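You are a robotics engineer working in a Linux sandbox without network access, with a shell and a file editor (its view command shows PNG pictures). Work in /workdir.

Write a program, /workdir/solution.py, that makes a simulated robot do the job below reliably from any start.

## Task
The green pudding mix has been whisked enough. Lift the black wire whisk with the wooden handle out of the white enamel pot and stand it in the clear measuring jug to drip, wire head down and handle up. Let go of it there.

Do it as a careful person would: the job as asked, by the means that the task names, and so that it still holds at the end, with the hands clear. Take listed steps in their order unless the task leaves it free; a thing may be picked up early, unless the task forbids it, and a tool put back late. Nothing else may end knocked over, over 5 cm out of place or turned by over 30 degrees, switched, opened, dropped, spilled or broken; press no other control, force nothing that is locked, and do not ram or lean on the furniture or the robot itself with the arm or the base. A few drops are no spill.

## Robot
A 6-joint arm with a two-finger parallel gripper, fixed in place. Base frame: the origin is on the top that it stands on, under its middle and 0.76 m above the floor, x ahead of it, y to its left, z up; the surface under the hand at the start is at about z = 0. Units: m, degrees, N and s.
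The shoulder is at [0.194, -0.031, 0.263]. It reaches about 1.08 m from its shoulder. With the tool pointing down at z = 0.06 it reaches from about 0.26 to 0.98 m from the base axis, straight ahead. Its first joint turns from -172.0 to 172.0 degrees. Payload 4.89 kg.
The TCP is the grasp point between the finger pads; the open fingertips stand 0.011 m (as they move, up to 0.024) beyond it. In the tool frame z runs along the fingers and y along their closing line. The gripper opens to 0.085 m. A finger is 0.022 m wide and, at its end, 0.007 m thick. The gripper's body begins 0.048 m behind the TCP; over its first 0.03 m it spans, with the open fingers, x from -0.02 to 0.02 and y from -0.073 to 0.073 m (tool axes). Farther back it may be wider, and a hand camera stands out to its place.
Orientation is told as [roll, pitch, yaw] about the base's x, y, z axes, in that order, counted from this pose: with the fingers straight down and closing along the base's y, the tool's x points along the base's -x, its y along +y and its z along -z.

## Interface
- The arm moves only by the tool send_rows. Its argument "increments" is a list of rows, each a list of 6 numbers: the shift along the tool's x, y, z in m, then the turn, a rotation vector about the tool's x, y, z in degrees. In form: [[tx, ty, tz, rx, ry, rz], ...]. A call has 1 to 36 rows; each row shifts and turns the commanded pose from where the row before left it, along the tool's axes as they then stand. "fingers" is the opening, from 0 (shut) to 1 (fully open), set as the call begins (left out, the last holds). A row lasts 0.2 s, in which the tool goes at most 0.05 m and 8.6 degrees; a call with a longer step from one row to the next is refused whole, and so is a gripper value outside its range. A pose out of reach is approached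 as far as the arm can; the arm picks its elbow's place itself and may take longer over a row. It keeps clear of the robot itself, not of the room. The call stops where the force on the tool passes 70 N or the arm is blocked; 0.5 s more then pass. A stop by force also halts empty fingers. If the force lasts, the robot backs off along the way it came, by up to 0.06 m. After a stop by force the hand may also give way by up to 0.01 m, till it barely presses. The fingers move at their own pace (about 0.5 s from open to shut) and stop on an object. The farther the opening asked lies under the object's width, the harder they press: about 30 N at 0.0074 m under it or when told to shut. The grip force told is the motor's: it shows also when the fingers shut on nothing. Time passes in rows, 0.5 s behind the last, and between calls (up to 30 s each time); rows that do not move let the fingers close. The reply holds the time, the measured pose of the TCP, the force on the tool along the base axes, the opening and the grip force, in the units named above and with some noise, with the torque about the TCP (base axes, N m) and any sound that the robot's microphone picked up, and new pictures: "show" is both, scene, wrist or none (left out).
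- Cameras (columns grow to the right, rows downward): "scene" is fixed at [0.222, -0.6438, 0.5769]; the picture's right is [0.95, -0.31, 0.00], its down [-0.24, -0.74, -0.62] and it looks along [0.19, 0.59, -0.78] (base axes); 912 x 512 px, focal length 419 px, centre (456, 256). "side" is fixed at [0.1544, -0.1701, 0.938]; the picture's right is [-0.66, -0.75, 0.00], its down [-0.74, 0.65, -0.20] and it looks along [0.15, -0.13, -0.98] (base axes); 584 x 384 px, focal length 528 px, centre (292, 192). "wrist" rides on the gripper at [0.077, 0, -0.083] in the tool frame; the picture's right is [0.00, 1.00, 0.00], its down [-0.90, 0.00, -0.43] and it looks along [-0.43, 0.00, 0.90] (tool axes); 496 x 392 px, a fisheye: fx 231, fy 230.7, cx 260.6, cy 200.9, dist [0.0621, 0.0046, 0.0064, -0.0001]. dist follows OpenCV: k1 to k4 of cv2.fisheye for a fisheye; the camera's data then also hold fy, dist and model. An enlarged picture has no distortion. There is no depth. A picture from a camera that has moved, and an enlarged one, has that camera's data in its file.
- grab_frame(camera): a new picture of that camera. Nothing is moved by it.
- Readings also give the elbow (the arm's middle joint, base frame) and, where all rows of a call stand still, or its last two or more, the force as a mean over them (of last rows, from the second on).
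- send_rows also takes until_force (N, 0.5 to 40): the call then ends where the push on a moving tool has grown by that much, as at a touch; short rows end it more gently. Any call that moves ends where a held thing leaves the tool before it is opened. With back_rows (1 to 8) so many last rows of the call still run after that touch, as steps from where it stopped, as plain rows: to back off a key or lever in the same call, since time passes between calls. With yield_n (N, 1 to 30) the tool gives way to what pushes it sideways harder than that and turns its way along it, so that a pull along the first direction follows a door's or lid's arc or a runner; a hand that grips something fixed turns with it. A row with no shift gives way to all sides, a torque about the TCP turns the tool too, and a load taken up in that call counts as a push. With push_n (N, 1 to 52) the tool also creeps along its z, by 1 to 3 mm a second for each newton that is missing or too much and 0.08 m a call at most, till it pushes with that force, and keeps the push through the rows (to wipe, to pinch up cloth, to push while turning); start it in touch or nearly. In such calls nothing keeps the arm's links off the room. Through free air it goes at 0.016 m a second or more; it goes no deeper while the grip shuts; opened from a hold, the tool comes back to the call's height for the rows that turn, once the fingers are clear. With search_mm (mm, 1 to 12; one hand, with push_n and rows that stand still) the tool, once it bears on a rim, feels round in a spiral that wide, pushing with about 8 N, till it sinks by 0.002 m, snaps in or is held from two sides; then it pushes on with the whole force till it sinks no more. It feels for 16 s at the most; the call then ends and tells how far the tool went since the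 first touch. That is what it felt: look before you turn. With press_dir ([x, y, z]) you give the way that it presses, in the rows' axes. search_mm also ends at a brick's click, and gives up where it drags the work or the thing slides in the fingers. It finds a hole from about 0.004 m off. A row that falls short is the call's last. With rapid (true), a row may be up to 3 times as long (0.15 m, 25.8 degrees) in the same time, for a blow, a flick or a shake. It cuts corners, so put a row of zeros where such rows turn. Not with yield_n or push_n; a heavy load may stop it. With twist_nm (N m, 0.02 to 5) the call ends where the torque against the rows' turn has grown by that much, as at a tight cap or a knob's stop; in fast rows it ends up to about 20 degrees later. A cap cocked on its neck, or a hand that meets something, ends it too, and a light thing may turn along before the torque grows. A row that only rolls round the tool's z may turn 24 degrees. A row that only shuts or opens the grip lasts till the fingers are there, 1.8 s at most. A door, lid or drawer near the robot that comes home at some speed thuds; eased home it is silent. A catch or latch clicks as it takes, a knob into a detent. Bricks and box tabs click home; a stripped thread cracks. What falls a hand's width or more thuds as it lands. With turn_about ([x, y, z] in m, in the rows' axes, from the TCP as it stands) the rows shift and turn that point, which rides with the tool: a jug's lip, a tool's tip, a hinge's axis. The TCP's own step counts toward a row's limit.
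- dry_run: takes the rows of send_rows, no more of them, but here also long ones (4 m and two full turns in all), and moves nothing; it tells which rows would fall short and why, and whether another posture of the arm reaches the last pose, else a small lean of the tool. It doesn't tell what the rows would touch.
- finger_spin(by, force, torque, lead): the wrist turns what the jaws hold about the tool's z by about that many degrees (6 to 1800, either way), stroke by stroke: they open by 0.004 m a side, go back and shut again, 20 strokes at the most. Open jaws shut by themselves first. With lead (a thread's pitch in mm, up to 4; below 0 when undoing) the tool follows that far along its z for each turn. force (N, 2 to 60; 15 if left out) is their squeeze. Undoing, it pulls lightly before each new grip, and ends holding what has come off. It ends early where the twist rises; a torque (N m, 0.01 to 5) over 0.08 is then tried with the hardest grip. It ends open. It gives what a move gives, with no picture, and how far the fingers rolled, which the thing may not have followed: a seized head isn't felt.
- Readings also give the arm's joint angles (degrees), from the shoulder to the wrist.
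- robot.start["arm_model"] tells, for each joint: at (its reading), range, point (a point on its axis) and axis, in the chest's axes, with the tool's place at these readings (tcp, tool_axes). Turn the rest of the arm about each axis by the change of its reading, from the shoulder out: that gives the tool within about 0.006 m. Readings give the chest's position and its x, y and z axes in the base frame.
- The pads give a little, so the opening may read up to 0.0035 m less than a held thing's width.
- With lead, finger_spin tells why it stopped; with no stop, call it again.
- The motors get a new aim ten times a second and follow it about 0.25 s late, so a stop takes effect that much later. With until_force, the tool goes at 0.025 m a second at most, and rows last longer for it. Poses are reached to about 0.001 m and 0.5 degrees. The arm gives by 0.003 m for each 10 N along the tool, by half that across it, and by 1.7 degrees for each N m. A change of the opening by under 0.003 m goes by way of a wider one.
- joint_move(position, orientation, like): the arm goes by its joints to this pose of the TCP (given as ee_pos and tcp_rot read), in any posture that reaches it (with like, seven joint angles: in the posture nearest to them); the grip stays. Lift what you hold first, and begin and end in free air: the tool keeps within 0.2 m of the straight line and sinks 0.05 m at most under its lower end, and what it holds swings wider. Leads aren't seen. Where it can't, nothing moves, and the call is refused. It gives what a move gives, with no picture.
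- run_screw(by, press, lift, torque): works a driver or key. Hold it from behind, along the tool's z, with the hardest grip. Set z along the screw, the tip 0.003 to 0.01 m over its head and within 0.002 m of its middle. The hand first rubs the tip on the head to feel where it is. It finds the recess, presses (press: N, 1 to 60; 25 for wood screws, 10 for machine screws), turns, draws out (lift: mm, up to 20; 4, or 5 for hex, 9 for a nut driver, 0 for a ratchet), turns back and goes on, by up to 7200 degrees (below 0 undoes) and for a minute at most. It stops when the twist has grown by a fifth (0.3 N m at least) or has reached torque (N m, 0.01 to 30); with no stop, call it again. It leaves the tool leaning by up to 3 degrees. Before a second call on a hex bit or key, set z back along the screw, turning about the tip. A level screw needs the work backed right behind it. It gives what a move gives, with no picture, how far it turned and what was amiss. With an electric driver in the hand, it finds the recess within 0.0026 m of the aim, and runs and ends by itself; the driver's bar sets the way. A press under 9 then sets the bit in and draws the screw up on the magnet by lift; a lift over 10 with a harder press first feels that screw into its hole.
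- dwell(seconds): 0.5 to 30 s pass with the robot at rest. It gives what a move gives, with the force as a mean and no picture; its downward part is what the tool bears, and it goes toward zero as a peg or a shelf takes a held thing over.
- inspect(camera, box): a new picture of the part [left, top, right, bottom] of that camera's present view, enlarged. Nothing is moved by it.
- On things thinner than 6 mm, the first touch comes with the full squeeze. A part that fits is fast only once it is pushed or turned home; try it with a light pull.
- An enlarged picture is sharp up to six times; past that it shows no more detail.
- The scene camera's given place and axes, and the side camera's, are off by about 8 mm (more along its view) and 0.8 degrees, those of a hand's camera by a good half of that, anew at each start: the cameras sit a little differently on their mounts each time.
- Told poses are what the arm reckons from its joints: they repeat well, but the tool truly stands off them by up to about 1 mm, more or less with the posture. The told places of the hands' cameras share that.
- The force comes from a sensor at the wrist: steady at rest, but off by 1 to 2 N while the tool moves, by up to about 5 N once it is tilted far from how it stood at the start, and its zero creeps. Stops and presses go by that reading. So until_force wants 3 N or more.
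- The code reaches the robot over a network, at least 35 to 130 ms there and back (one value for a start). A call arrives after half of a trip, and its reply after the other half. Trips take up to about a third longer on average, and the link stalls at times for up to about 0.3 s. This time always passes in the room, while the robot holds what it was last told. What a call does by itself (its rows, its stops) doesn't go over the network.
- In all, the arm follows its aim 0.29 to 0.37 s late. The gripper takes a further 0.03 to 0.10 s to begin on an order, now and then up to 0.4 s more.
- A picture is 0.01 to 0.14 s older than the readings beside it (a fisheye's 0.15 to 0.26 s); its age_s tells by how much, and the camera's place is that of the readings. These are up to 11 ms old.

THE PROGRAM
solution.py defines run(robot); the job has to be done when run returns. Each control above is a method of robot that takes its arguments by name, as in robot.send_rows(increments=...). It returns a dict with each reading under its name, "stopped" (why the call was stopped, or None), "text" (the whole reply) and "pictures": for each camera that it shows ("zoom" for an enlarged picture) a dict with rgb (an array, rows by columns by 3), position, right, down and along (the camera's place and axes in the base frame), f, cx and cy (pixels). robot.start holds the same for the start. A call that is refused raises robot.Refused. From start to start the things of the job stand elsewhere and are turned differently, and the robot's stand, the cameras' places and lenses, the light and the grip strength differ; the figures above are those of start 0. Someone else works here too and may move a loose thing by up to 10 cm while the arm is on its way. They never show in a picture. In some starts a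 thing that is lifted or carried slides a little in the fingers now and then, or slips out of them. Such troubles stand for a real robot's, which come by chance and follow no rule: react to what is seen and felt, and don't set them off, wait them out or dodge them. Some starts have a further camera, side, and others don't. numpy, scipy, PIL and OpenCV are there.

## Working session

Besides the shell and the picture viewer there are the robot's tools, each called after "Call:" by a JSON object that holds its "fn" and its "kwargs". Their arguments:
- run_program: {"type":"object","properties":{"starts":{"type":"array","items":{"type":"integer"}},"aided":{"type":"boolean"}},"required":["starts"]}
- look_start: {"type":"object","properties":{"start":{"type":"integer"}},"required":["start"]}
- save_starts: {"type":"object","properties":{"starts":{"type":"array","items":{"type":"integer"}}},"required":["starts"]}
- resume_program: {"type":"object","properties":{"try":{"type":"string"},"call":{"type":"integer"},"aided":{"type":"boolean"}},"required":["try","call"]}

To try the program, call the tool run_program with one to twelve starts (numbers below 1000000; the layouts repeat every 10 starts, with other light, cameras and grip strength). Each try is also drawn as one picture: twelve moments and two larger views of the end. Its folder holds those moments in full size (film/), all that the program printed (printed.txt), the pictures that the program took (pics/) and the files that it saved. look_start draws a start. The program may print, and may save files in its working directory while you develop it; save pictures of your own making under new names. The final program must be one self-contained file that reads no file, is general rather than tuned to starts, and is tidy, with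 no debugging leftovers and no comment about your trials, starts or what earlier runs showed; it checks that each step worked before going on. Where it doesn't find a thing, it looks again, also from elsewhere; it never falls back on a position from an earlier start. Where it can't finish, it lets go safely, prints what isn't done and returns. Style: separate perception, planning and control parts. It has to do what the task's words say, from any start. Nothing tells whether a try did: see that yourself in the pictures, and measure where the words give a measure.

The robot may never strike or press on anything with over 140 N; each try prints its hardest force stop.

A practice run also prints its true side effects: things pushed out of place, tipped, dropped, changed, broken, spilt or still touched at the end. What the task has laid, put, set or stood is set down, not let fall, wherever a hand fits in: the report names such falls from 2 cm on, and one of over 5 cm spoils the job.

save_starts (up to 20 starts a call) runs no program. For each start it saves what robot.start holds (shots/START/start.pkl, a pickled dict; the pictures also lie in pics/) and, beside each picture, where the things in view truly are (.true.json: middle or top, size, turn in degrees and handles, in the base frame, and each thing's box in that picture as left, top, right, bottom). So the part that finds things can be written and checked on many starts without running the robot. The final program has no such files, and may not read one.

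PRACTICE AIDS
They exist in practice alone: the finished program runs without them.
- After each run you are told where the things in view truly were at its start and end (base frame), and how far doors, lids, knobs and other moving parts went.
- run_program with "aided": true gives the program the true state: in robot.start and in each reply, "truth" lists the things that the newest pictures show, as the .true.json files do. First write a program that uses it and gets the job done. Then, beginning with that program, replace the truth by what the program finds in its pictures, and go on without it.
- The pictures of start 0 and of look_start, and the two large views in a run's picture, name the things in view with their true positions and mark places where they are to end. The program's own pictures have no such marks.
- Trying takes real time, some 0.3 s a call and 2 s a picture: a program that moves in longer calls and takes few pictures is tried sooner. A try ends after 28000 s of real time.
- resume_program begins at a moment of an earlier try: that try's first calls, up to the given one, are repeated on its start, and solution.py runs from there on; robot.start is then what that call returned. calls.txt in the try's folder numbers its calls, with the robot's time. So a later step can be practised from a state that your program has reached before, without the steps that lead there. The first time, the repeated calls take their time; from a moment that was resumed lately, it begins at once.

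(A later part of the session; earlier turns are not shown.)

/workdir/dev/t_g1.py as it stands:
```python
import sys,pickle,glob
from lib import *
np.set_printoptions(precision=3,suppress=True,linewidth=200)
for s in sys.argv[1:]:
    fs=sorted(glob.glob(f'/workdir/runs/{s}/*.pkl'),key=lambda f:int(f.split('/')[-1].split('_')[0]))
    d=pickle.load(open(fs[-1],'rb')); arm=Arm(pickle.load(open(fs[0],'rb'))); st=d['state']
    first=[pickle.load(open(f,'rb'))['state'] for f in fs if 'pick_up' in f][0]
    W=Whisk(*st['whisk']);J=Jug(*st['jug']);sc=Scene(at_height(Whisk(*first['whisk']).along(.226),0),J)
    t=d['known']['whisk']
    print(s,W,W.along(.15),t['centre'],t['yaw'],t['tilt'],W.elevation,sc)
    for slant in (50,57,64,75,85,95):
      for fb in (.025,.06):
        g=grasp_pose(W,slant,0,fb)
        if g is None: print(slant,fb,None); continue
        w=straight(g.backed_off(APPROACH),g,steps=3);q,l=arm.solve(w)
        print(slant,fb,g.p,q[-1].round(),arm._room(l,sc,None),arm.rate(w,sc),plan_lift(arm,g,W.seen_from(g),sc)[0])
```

View /workdir/dev/v.png

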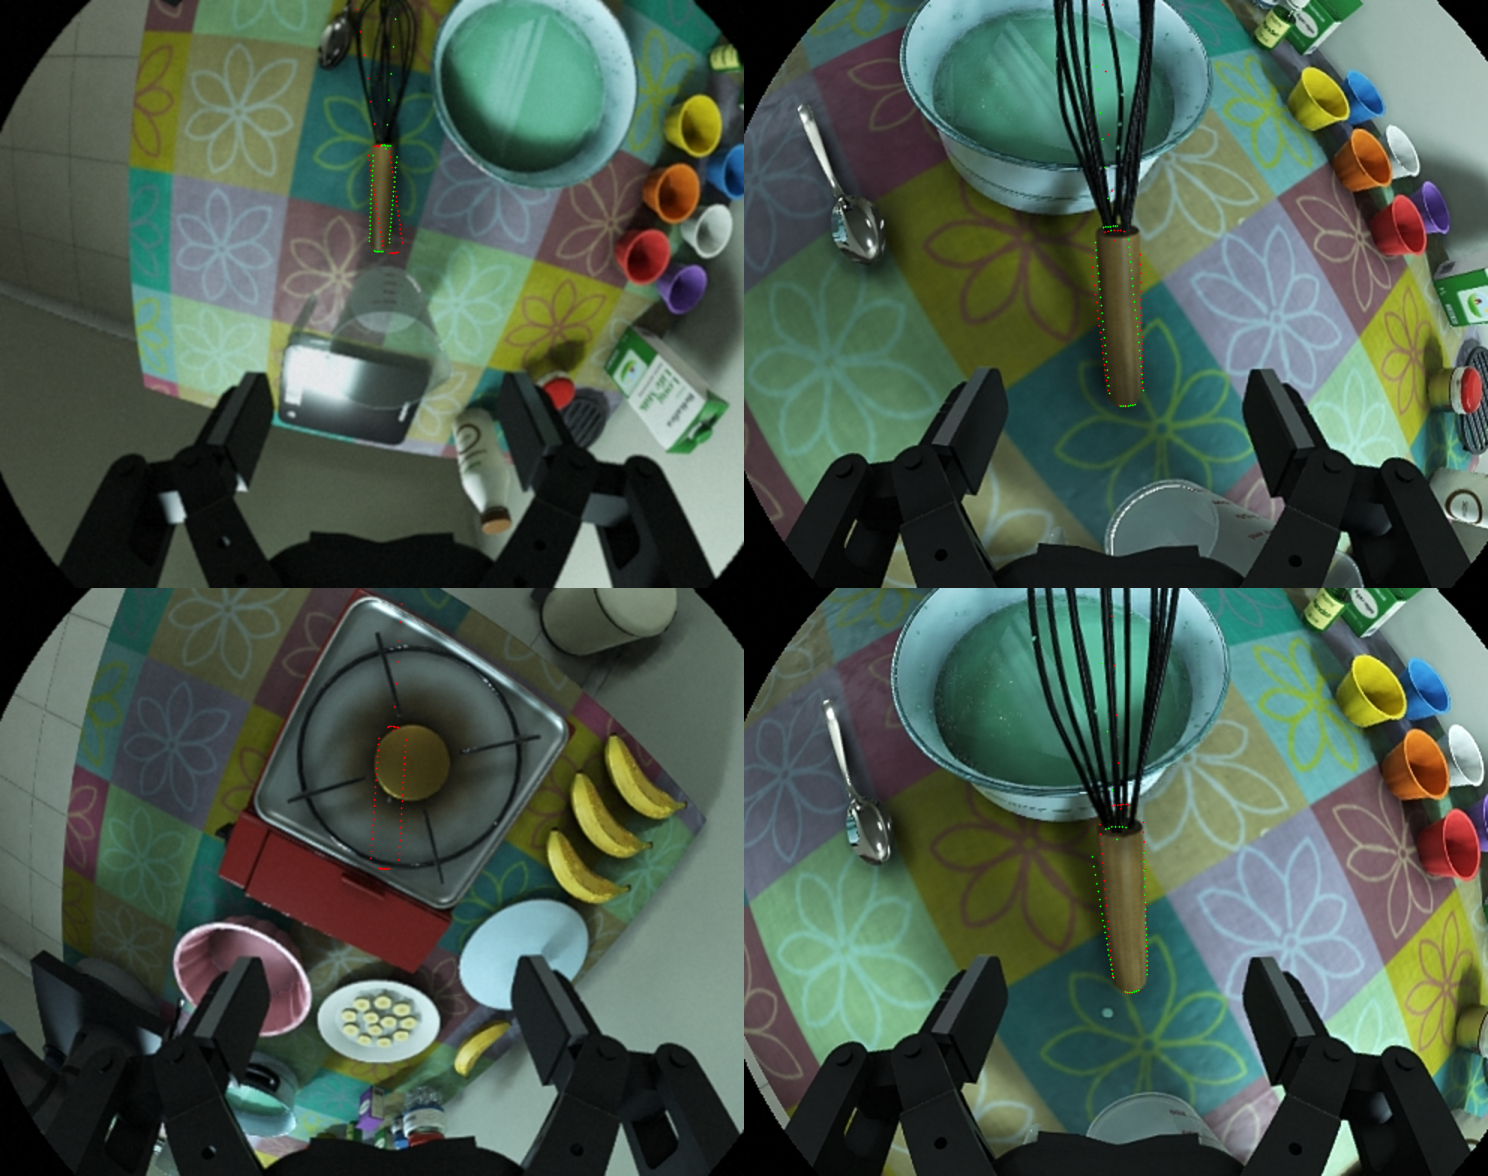

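Call:
{"fn": "run_program", "kwargs": {"starts": [203,208,311,322,335,357,363,330], "aided": true}}

```text
start 203: the program ran to its end; ended at 172 s after 109 calls; force stops 0; side effects: none; picture: runs/014_start203/film.png
truly, at the start (base frame, m): whisk middle [0.448, 0.013, 0.083], turned -67.0 degrees; jug top [0.577, -0.215, 0.004], turned -131.0 degrees; lid middle [0.484, 0.364, 0.087], turned -33.0 degrees; agar box flap middle [0.563, 0.436, 0.092], turned to 110.0 degrees (shut 0.0, open 150.0); pandan essence bottle middle [0.484, 0.364, 0.045], turned -33.0 degrees; lid middle [0.484, 0.485, 0.064], turned -45.0 degrees; empty agar box middle [0.548, 0.421, 0.038], turned -45.0 degrees; agar box flap middle [0.357, 0.442, 0.075], turned to -0.0 degrees (shut 0.0, open 150.0); yellow pudding cup middle [0.546, 0.263, 0.023], turned -45.0 degrees; lid middle [0.392, 0.548, 0.119], turned -45.0 degrees; salt jar middle [0.484, 0.485, 0.034], turned -45.0 degrees; blue pudding cup middle [0.633, 0.323, 0.023], turned 6.0 degrees; box of agar powder middle [0.359, 0.444, 0.038], turned -45.0 degrees; sugar jar middle [0.392, 0.548, 0.062], turned -45.0 degrees; orange pudding cup middle [0.615, 0.2, 0.023], turned -28.0 degrees; white pudding cup middle [0.697, 0.253, 0.023], turned 23.0 degrees
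truly, at the end (base frame, m): whisk middle [0.6, -0.246, 0.136], turned -60.0 degrees; jug top [0.577, -0.214, 0.004], turned -131.0 degrees; measuring jug middle [0.567, -0.225, 0.073], turned -131.0 degrees; lid middle [0.849, -0.205, 0.194], turned -70.0 degrees; coconut milk bottle middle [0.849, -0.205, 0.099], turned -70.0 degrees
truly, parts that move: agar box flap turns from 0 (shut) to 150 (open) degrees: 110 at the start, 110 to 110 on the way, 110 at the end; agar box flap turns from 0 (shut) to 150 (open) degrees: -0 at the start, -0 to -0 on the way, -0 at the end; dial turns from 0 (shut) to 355 (open) degrees: 0 at the start, 0 to 0 on the way, 0 at the end; kitchen scale tare button slides from 0 (shut) to 2 (open) mm: -0 at the start, -0 to -0 on the way, -0 at the end
Setback: the whisk is not in the fingers.
Setback: the grip did not suit the jug, so the whisk is back in the pot.
Done: the whisk stands in the jug, head down, and the hand is clear.

start 208: the program ran to its end; ended at 96 s after 53 calls; force stops 0; side effects: none; picture: runs/014_start208/film.png
truly, at the start (base frame, m): whisk middle [0.499, 0.279, 0.083], turned -157.0 degrees; jug top [0.296, 0.133, 0.004], turned -126.0 degrees; measuring jug middle [0.287, 0.121, 0.073], turned -126.0 degrees; enamel pot middle [0.554, 0.328, 0.046], turned -135.0 degrees; red pudding cup middle [0.625, -0.184, 0.023], turned -101.0 degrees; orange pudding cup middle [0.694, -0.12, 0.023], turned -118.0 degrees; yellow pudding cup middle [0.758, -0.051, 0.023], turned -135.0 degrees; lid middle [0.29, -0.353, 0.194], turned -160.0 degrees; lid middle [0.583, -0.364, 0.201], turned -135.0 degrees
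truly, at the end (base frame, m): whisk middle [0.451, 0.005, 0.017], turned -148.0 degrees; jug top [0.294, 0.133, 0.004], turned -127.0 degrees; measuring jug middle [0.286, 0.121, 0.073], turned -127.0 degrees; red pudding cup middle [0.625, -0.184, 0.023], turned -101.0 degrees; lid middle [0.29, -0.353, 0.194], turned -160.0 degrees; orange pudding cup middle [0.694, -0.12, 0.023], turned -118.0 degrees; lid middle [0.583, -0.364, 0.201], turned -135.0 degrees; dial middle [0.435, -0.322, 0.048], turned to 0.0 degrees (shut 0.0, open 355.0); enamel pot middle [0.554, 0.328, 0.046], turned -135.0 degrees; yellow pudding cup middle [0.758, -0.051, 0.023], turned -135.0 degrees; kitchen timer middle [0.435, -0.322, 0.017], turned -135.0 degrees
truly, parts that move: dial turns from 0 (shut) to 355 (open) degrees: 0 at the start, 0 to 0 on the way, 0 at the end
Setback: the whisk is not in the fingers.
Setback: there is no free way for the arm.
Setback: there is no free way for the arm.
Setback: there is no free way for the arm.
Setback: there is no free way for the arm.
Setback: there is no free way for the arm.
Setback: there is no free way for the arm.
Not done: the whisk has not been stood in the jug.

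start 311: the program ran to its end; ended at 156 s after 93 calls; force stops 0; side effects: spoon tipped; spoon was pushed out of place; picture: runs/014_start311/film.png
truly, at the start (base frame, m): whisk middle [0.532, 0.245, 0.083], turned -157.0 degrees; jug top [0.281, 0.285, 0.004], turned -135.0 degrees; measuring jug middle [0.27, 0.275, 0.073], turned -135.0 degrees; spoon middle [0.475, 0.444, 0.009], turned -132.0 degrees
truly, at the end (base frame, m): whisk middle [0.284, 0.247, 0.136], turned -84.0 degrees; jug top [0.281, 0.285, 0.004], turned -135.0 degrees; measuring jug middle [0.271, 0.275, 0.073], turned -135.0 degrees
Setback: the whisk is not in the fingers.
Setback: the grip did not suit the jug, so the whisk is back in the pot.
Done: the whisk stands in the jug, head down, and the hand is clear.

start 322: the program ran to its end; ended at 227 s after 153 calls; force stops 0; side effects: none; picture: runs/014_start322/film.png
truly, at the start (base frame, m): whisk middle [0.517, 0.261, 0.083], turned -157.0 degrees; jug top [0.265, 0.301, 0.004], turned -135.0 degrees; measuring jug middle [0.255, 0.29, 0.073], turned -135.0 degrees; spoon middle [0.46, 0.46, 0.009], turned -132.0 degrees; enamel pot middle [0.572, 0.311, 0.046], turned -135.0 degrees
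truly, at the end (base frame, m): whisk middle [0.553, 0.135, 0.019], turned -164.0 degrees; jug top [0.265, 0.301, 0.004], turned -135.0 degrees; enamel pot middle [0.572, 0.311, 0.046], turned -135.0 degrees; measuring jug middle [0.255, 0.29, 0.073], turned -135.0 degrees; orange pudding cup middle [0.694, -0.12, 0.023], turned -118.0 degrees; yellow pudding cup middle [0.758, -0.051, 0.023], turned -135.0 degrees
truly, parts that move: dial turns from 0 (shut) to 355 (open) degrees: 0 at the start, 0 to 0 on the way, 0 at the end
Setback: the whisk is not in the fingers.
Setback: the whisk is no longer where it was.
Setback: the whisk is no longer where it was.
Setback: the whisk is no longer where it was.
Setback: the whisk is no longer where it was.
Setback: the whisk is no longer where it was.
Setback: the whisk is no longer where it was.
Not done: the whisk has not been stood in the jug.

start 335: the program ran to its end; ended at 759 s after 289 calls; force stops 0; side effects: whisk on the floor; picture: runs/014_start335/film.png
truly, at the start (base frame, m): whisk middle [0.234, -0.695, 0.083], turned 113.0 degrees; jug top [0.129, -0.337, 0.004], turned -130.0 degrees; measuring jug middle [0.12, -0.348, 0.073], turned -130.0 degrees; enamel pot middle [0.284, -0.75, 0.046], turned 135.0 degrees; yellow pudding cup middle [-0.051, -0.758, 0.023], turned 135.0 degrees; lid middle [0.011, -0.859, 0.087], turned 147.0 degrees; spoon middle [0.433, -0.638, 0.009], turned 138.0 degrees; orange pudding cup middle [-0.12, -0.694, 0.023], turned 152.0 degrees; pandan essence bottle middle [0.011, -0.859, 0.045], turned 147.0 degrees; red pudding cup middle [-0.184, -0.625, 0.023], turned 169.0 degrees; agar box flap middle [0.138, -0.937, 0.075], turned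 to -0.0 degrees (shut 0.0, open 150.0); box of agar powder middle [0.136, -0.939, 0.038], turned 135.0 degrees; blue pudding cup middle [-0.139, -0.817, 0.023], turned -174.0 degrees; agar box flap middle [-0.068, -0.931, 0.092], turned to 110.0 degrees (shut 0.0, open 150.0); empty agar box middle [-0.053, -0.916, 0.038], turned 135.0 degrees; white pudding cup middle [-0.202, -0.748, 0.023], turned -157.0 degrees
truly, at the end (base frame, m): whisk middle [0.421, 0.009, -0.737], turned 159.0 degrees; jug top [0.129, -0.337, 0.004], turned -130.0 degrees; measuring jug middle [0.12, -0.348, 0.073], turned -130.0 degrees
truly, parts that move: agar box flap turns from 0 (shut) to 150 (open) degrees: -0 at the start, -0 to -0 on the way, -0 at the end; agar box flap turns from 0 (shut) to 150 (open) degrees: 110 at the start, 110 to 110 on the way, 110 at the end; agar box flap turns from 0 (shut) to 150 (open) degrees: -0 at the start, -0 to -0 on the way, -0 at the end
Setback: the whisk is not in the fingers.
Setback: the whisk is not to be seen.
Setback: the whisk is not to be seen.
Setback: the whisk is not to be seen.
Setback: the whisk is not to be seen.
Setback: the whisk is not to be seen.
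Setback: the whisk is not to be seen.
Not done: the whisk has not been stood in the jug.

start 357: the program ran to its end; ended at 914 s after 379 calls; force stops 0; side effects: none; picture: runs/014_start357/film.png
truly, at the start (base frame, m): whisk middle [0.219, -0.559, 0.083], turned 113.0 degrees; jug top [0.141, -0.285, 0.004], turned -131.0 degrees; lid middle [0.011, -0.859, 0.087], turned 147.0 degrees; yellow pudding cup middle [-0.051, -0.758, 0.023], turned 135.0 degrees; orange pudding cup middle [-0.12, -0.694, 0.023], turned 152.0 degrees; red pudding cup middle [-0.184, -0.625, 0.023], turned 169.0 degrees; pandan essence bottle middle [0.011, -0.859, 0.045], turned 147.0 degrees; enamel pot middle [0.268, -0.615, 0.046], turned 135.0 degrees; blue pudding cup middle [-0.139, -0.817, 0.023], turned -174.0 degrees; white pudding cup middle [-0.202, -0.748, 0.023], turned -157.0 degrees; agar box flap middle [-0.068, -0.931, 0.092], turned to 110.0 degrees (shut 0.0, open 150.0); empty agar box middle [-0.053, -0.916, 0.038], turned 135.0 degrees; agar box flap middle [0.138, -0.937, 0.075], turned to -0.0 degrees (shut 0.0, open 150.0); purple pudding cup middle [-0.272, -0.684, 0.023], turned -140.0 degrees; measuring jug middle [0.131, -0.296, 0.073], turned -131.0 degrees; lid middle [0.011, -0.979, 0.064], turned 135.0 degrees
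truly, at the end (base frame, m): whisk middle [0.193, -0.525, 0.115], turned 115.0 degrees; jug top [0.141, -0.285, 0.004], turned -131.0 degrees; measuring jug middle [0.131, -0.296, 0.073], turned -131.0 degrees; enamel pot middle [0.268, -0.615, 0.046], turned 135.0 degrees
truly, parts that move: agar box flap turns from 0 (shut) to 150 (open) degrees: 110 at the start, 110 to 110 on the way, 110 at the end; agar box flap turns from 0 (shut) to 150 (open) degrees: -0 at the start, -0 to -0 on the way, -0 at the end
Setback: the whisk is not in the fingers.
Setback: the whisk is no longer where it was.
Setback: the whisk is not to be seen.
Setback: the whisk is not to be seen.
Setback: the whisk is not to be seen.
Setback: the whisk is not to be seen.
Setback: the whisk is not to be seen.
Not done: the whisk has not been stood in the jug.

start 363: the program ran to its end; ended at 304 s after 193 calls; force stops 0; side effects: whisk was dropped, not set down; picture: runs/014_start363/film.png
truly, at the start (base frame, m): whisk middle [0.448, 0.013, 0.083], turned -67.0 degrees; jug top [0.577, -0.215, 0.004], turned -131.0 degrees; measuring jug middle [0.567, -0.226, 0.073], turned -131.0 degrees; lid middle [0.849, -0.205, 0.194], turned -70.0 degrees; enamel pot middle [0.399, 0.068, 0.046], turned -45.0 degrees; spoon middle [0.25, -0.044, 0.009], turned -42.0 degrees; kitchen scale middle [0.69, -0.35, 0.009], turned -45.0 degrees; dial middle [0.817, -0.06, 0.048], turned to 0.0 degrees (shut 0.0, open 355.0); coconut milk bottle middle [0.849, -0.205, 0.099], turned -70.0 degrees; kitchen timer middle [0.817, -0.06, 0.017], turned -45.0 degrees; red pudding cup middle [0.679, 0.13, 0.023], turned -11.0 degrees; lid middle [0.859, 0.089, 0.201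], turned -45.0 degrees; kitchen scale tare button middle [0.668, -0.449, 0.019], slid to -0.0 (shut 0.0, open 0.002)
truly, at the end (base frame, m): whisk middle [0.469, -0.057, 0.1], turned -72.0 degrees; jug top [0.577, -0.215, 0.004], turned -131.0 degrees; measuring jug middle [0.567, -0.226, 0.073], turned -131.0 degrees; enamel pot middle [0.399, 0.068, 0.046], turned -45.0 degrees; spoon middle [0.25, -0.044, 0.009], turned -42.0 degrees; lid middle [0.849, -0.205, 0.194], turned -70.0 degrees; red pudding cup middle [0.679, 0.13, 0.023], turned -11.0 degrees; dial middle [0.817, -0.06, 0.048], turned to 0.0 degrees (shut 0.0, open 355.0); lid middle [0.859, 0.089, 0.201], turned -45.0 degrees; orange pudding cup middle [0.615, 0.2, 0.023], turned -28.0 degrees; coconut milk bottle middle [0.849, -0.205, 0.099], turned -70.0 degrees; kitchen scale middle [0.69, -0.35, 0.009], turned -45.0 degrees
truly, parts that move: dial turns from 0 (shut) to 355 (open) degrees: 0 at the start, 0 to 0 on the way, 0 at the end; kitchen scale tare button slides from 0 (shut) to 2 (open) mm: -0 at the start, -0 to -0 on the way, -0 at the end; agar box flap turns from 0 (shut) to 150 (open) degrees: -0 at the start, -0 to -0 on the way, -0 at the end; agar box flap turns from 0 (shut) to 150 (open) degrees: 110 at the start, 110 to 110 on the way, 110 at the end
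Setback: the whisk is not in the fingers.
Setback: the handle is not between the fingers.
Setback: the arm cannot get at the handle.
Setback: the handle is not between the fingers.
Setback: the handle is not between the fingers.
Setback: the handle is not between the fingers.
Setback: the handle is not between the fingers.
Not done: the whisk has not been stood in the jug.

start 330: the program ran to its end; ended at 171 s after 103 calls; force stops 0; side effects: none; picture: runs/014_start330/film.png
truly, at the start (base frame, m): whisk middle [0.326, -0.075, 0.083], turned -112.0 degrees; jug top [0.242, -0.437, 0.004], turned -94.0 degrees; lid middle [0.6, -0.085, 0.087], turned -78.0 degrees; agar box flap middle [0.565, 0.06, 0.075], turned to -0.0 degrees (shut 0.0, open 150.0); pandan essence bottle middle [0.6, -0.085, 0.045], turned -78.0 degrees; agar box flap middle [0.706, -0.09, 0.092], turned to 110.0 degrees (shut 0.0, open 150.0); box of agar powder middle [0.568, 0.06, 0.038], turned -90.0 degrees; yellow pudding cup middle [0.572, -0.2, 0.023], turned -90.0 degrees; lid middle [0.685, 0.0, 0.064], turned -90.0 degrees; enamel pot middle [0.33, -0.001, 0.046], turned -90.0 degrees; lid middle [0.665, 0.11, 0.119], turned -90.0 degrees; empty agar box middle [0.685, -0.09, 0.038], turned -90.0 degrees; salt jar middle [0.685, 0.0, 0.034], turned -90.0 degrees; orange pudding cup middle [0.576, -0.294, 0.023], turned -73.0 degrees; sugar jar middle [0.665, 0.11, 0.062], turned -90.0 degrees; blue pudding cup middle [0.676, -0.22, 0.023], turned -39.0 degrees
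truly, at the end (base frame, m): whisk middle [0.205, -0.447, 0.133], turned -160.0 degrees; measuring jug middle [0.242, -0.451, 0.073], turned -94.0 degrees; lid middle [0.455, -0.745, 0.194], turned -115.0 degrees
truly, parts that move: agar box flap turns from 0 (shut) to 150 (open) degrees: -0 at the start, -0 to -0 on the way, -0 at the end; agar box flap turns from 0 (shut) to 150 (open) degrees: 110 at the start, 110 to 110 on the way, 110 at the end; agar box flap turns from 0 (shut) to 150 (open) degrees: -0 at the start, -0 to -0 on the way, -0 at the end; dial turns from 0 (shut) to 355 (open) degrees: 0 at the start, 0 to 0 on the way, 0 at the end; kitchen scale tare button slides from 0 (shut) to 2 (open) mm: -0 at the start, -0 to -0 on the way, -0 at the end
Setback: the whisk is not in the fingers.
Setback: the grip did not suit the jug, so the whisk is back in the pot.
Done: the whisk stands in the jug, head down, and the hand is clear.
```

```bash
cd /workdir/runs; for s in 208 322 357 363; do echo == $s; grep -v "move\|_jug\|fit_load\|mount" 014_start$s/dev.log | sed -n '/not in the fingers/,$p' | cut -c1-150 | head -11; done; cd ../dev; python3 t_g1.py 014_start208 | head -7
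```

```text
== 208
PRINT Setback: the whisk is not in the fingers.
14 sight_whisk 0.5s ('elev -6.2', [-2.5, 8.3, 7.2], ([0.469, 0.023, 0.017], -148.0, 125))
15 resting_whisks 0.2s (2, ('elev -19.3', [-6.9, 0.7, 44.7], ([0.469, 0.023, 0.017], -148.0, 125)))
20 resting_whisks 0.2s (2, ('elev -8.5', [-1.1, -0.6, 16.9], ([0.469, 0.023, 0.017], -148.0, 125)))
21 resting_whisks 0.1s (1, ('elev -4.6', [0.1, 1.7, 6.7], ([0.469, 0.023, 0.017], -148.0, 125)))
21 plan_placing 0.0s None
PRINT Setback: there is no free way for the arm.
21 plan_placing 0.0s None
PRINT Setback: there is no free way for the arm.
21 plan_placing 0.0s None
PRINT Setback: there is no free way for the arm.
== 322
PRINT Setback: the whisk is not in the fingers.
14 sight_whisk 0.6s ('elev -1.8', [3.4, -3.9, 9.9], ([0.553, 0.135, 0.019], -164.0, 145))
15 resting_whisks 0.4s (2, ('elev -4.6', [-2.0, -2.2, 4.5], ([0.553, 0.135, 0.019], -164.0, 145)))
20 resting_whisks 0.1s (1, ('elev -5.2', [-2.1, -0.2, 6.3], ([0.553, 0.135, 0.019], -164.0, 145)))
23 resting_whisks 0.1s (0, [])
PRINT Setback: the whisk is no longer where it was.
26 sight_whisk 0.5s ('elev -1.7', [3.3, -3.6, 9.7], ([0.553, 0.135, 0.019], -164.0, 145))
27 resting_whisks 0.3s (2, ('elev -4.6', [-2.0, -2.7, 4.5], ([0.553, 0.135, 0.019], -164.0, 145)))
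32 resting_whisks 0.2s (1, ('elev -4.6', [-2.2, 0.1, 5.0], ([0.553, 0.135, 0.019], -164.0, 145)))
35 resting_whisks 0.1s (0, [])
PRINT Setback: the whisk is no longer where it was.
== 357
PRINT Setback: the whisk is not in the fingers.
15 sight_whisk 0.5s None
18 sight_whisk 0.2s ('elev 56.6', [0.3, 26.7, 15.0], ([0.193, -0.525, 0.115], 115.0, 65))
19 resting_whisks 0.2s (0, [])
22 sight_whisk 0.2s ('elev 56.5', [0.9, 27.1, 19.7], ([0.193, -0.525, 0.115], 115.0, 65))
23 resting_whisks 0.2s (0, [])
26 sight_whisk 0.5s ('elev 56.5', [0.9, 26.8, 18.3], ([0.193, -0.525, 0.115], 115.0, 65))
27 resting_whisks 0.2s (0, [])
30 sight_whisk 0.3s ('elev 56.5', [1.2, 27.3, 21.3], ([0.193, -0.525, 0.115], 115.0, 65))
31 resting_whisks 0.3s (1, ('elev 83.2', [-9.1, 31.7, 38.1], ([0.193, -0.525, 0.115], 115.0, 65)))
36 resting_whisks 0.1s (0, [])
== 363
PRINT Setback: the whisk is not in the fingers.
16 sight_whisk 0.8s ('elev -7.0', [5.9, 47.2, -73.5], ([0.469, -0.057, 0.1], -72.0, 38))
17 resting_whisks 0.1s (1, ('elev -7.1', [-11.3, 27.5, -69.5], ([0.469, -0.057, 0.1], -72.0, 38)))
22 resting_whisks 0.3s (1, ('elev -44.3', [-17.5, -12.6, 16.5], ([0.469, -0.057, 0.1], -72.0, 38)))
25 resting_whisks 0.3s (2, ('elev -50.3', [-7.3, -20.7, 27.1], ([0.469, -0.057, 0.1], -72.0, 38)))
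28 resting_whisks 0.3s (2, ('elev -26.1', [12.4, 6.7, -22.3], ([0.469, -0.057, 0.1], -72.0, 38)))
PRINT Setback: the handle is not between the fingers.
31 sight_whisk 1.0s ('elev -7.1', [6.5, 47.3, -73.4], ([0.469, -0.057, 0.1], -72.0, 38))
32 resting_whisks 0.2s (1, ('elev -4.6', [-14.3, 27.3, -75.9], ([0.469, -0.057, 0.1], -72.0, 38)))
PRINT Setback: the arm cannot get at the handle.
39 sight_whisk 0.6s ('elev -7.0', [5.9, 47.2, -73.5], ([0.469, -0.057, 0.1], -72.0, 38))
014_start208 Whisk(butt=array([ 0.34 , -0.053,  0.012]), axis=array([-0.853, -0.501, -0.147])) [0.468 0.022 0.034] [0.469, 0.023, 0.017] -148.0 125 -8.452814261992884 Scene(pot=array([0.563, 0.307, 0.   ]), jug=Jug(centre=array([0.293, 0.134, 0.   ]), spout=54))
50 0.025 [ 0.361 -0.04   0.027] [-85.  66. 173. 213.  48.  54.] (array([-0.055, -0.081, -0.089, -0.076]), array([0.03 , 0.034, 0.039, 0.019]), np.float64(0.14071450737824392)) inf inf
50 0.06 [ 0.377 -0.031  0.027] [-79.  67. 171. 218.  45.  62.] (array([-0.062, -0.085, -0.085, -0.066]), array([0.042, 0.048, 0.039, 0.019]), np.float64(0.14071450737824392)) inf inf
57 0.025 [ 0.361 -0.04   0.028] [-78.  61. 173. 218.  51.  66.] (array([-0.05 , -0.079, -0.09 , -0.075]), array([0.055, 0.054, 0.043, 0.02 ]), np.float64(0.162718342909196)) inf inf
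57 0.06 [ 0.382 -0.028  0.028] [-70.  60. 170. 221.  49.  77.] (array([-0.058, -0.082, -0.079, -0.058]), array([0.065, 0.063, 0.043, 0.02 ]), np.float64(0.162718342909196)) inf inf
64 0.025 [ 0.361 -0.04   0.029] [-70.  51. 171. 215.  56.  78.] (array([-0.045, -0.072, -0.079, -0.067]), array([0.068, 0.064, 0.046, 0.021]), np.float64(0.18164048407814337)) inf inf
64 0.06 [ 0.391 -0.023  0.029] [-59.  48. 167. 216.  56.  91.] (array([-0.052, -0.065, -0.06 , -0.039]), array([0.063, 0.064, 0.046, 0.021]), np.float64(0.18036341096828884)) inf inf
```

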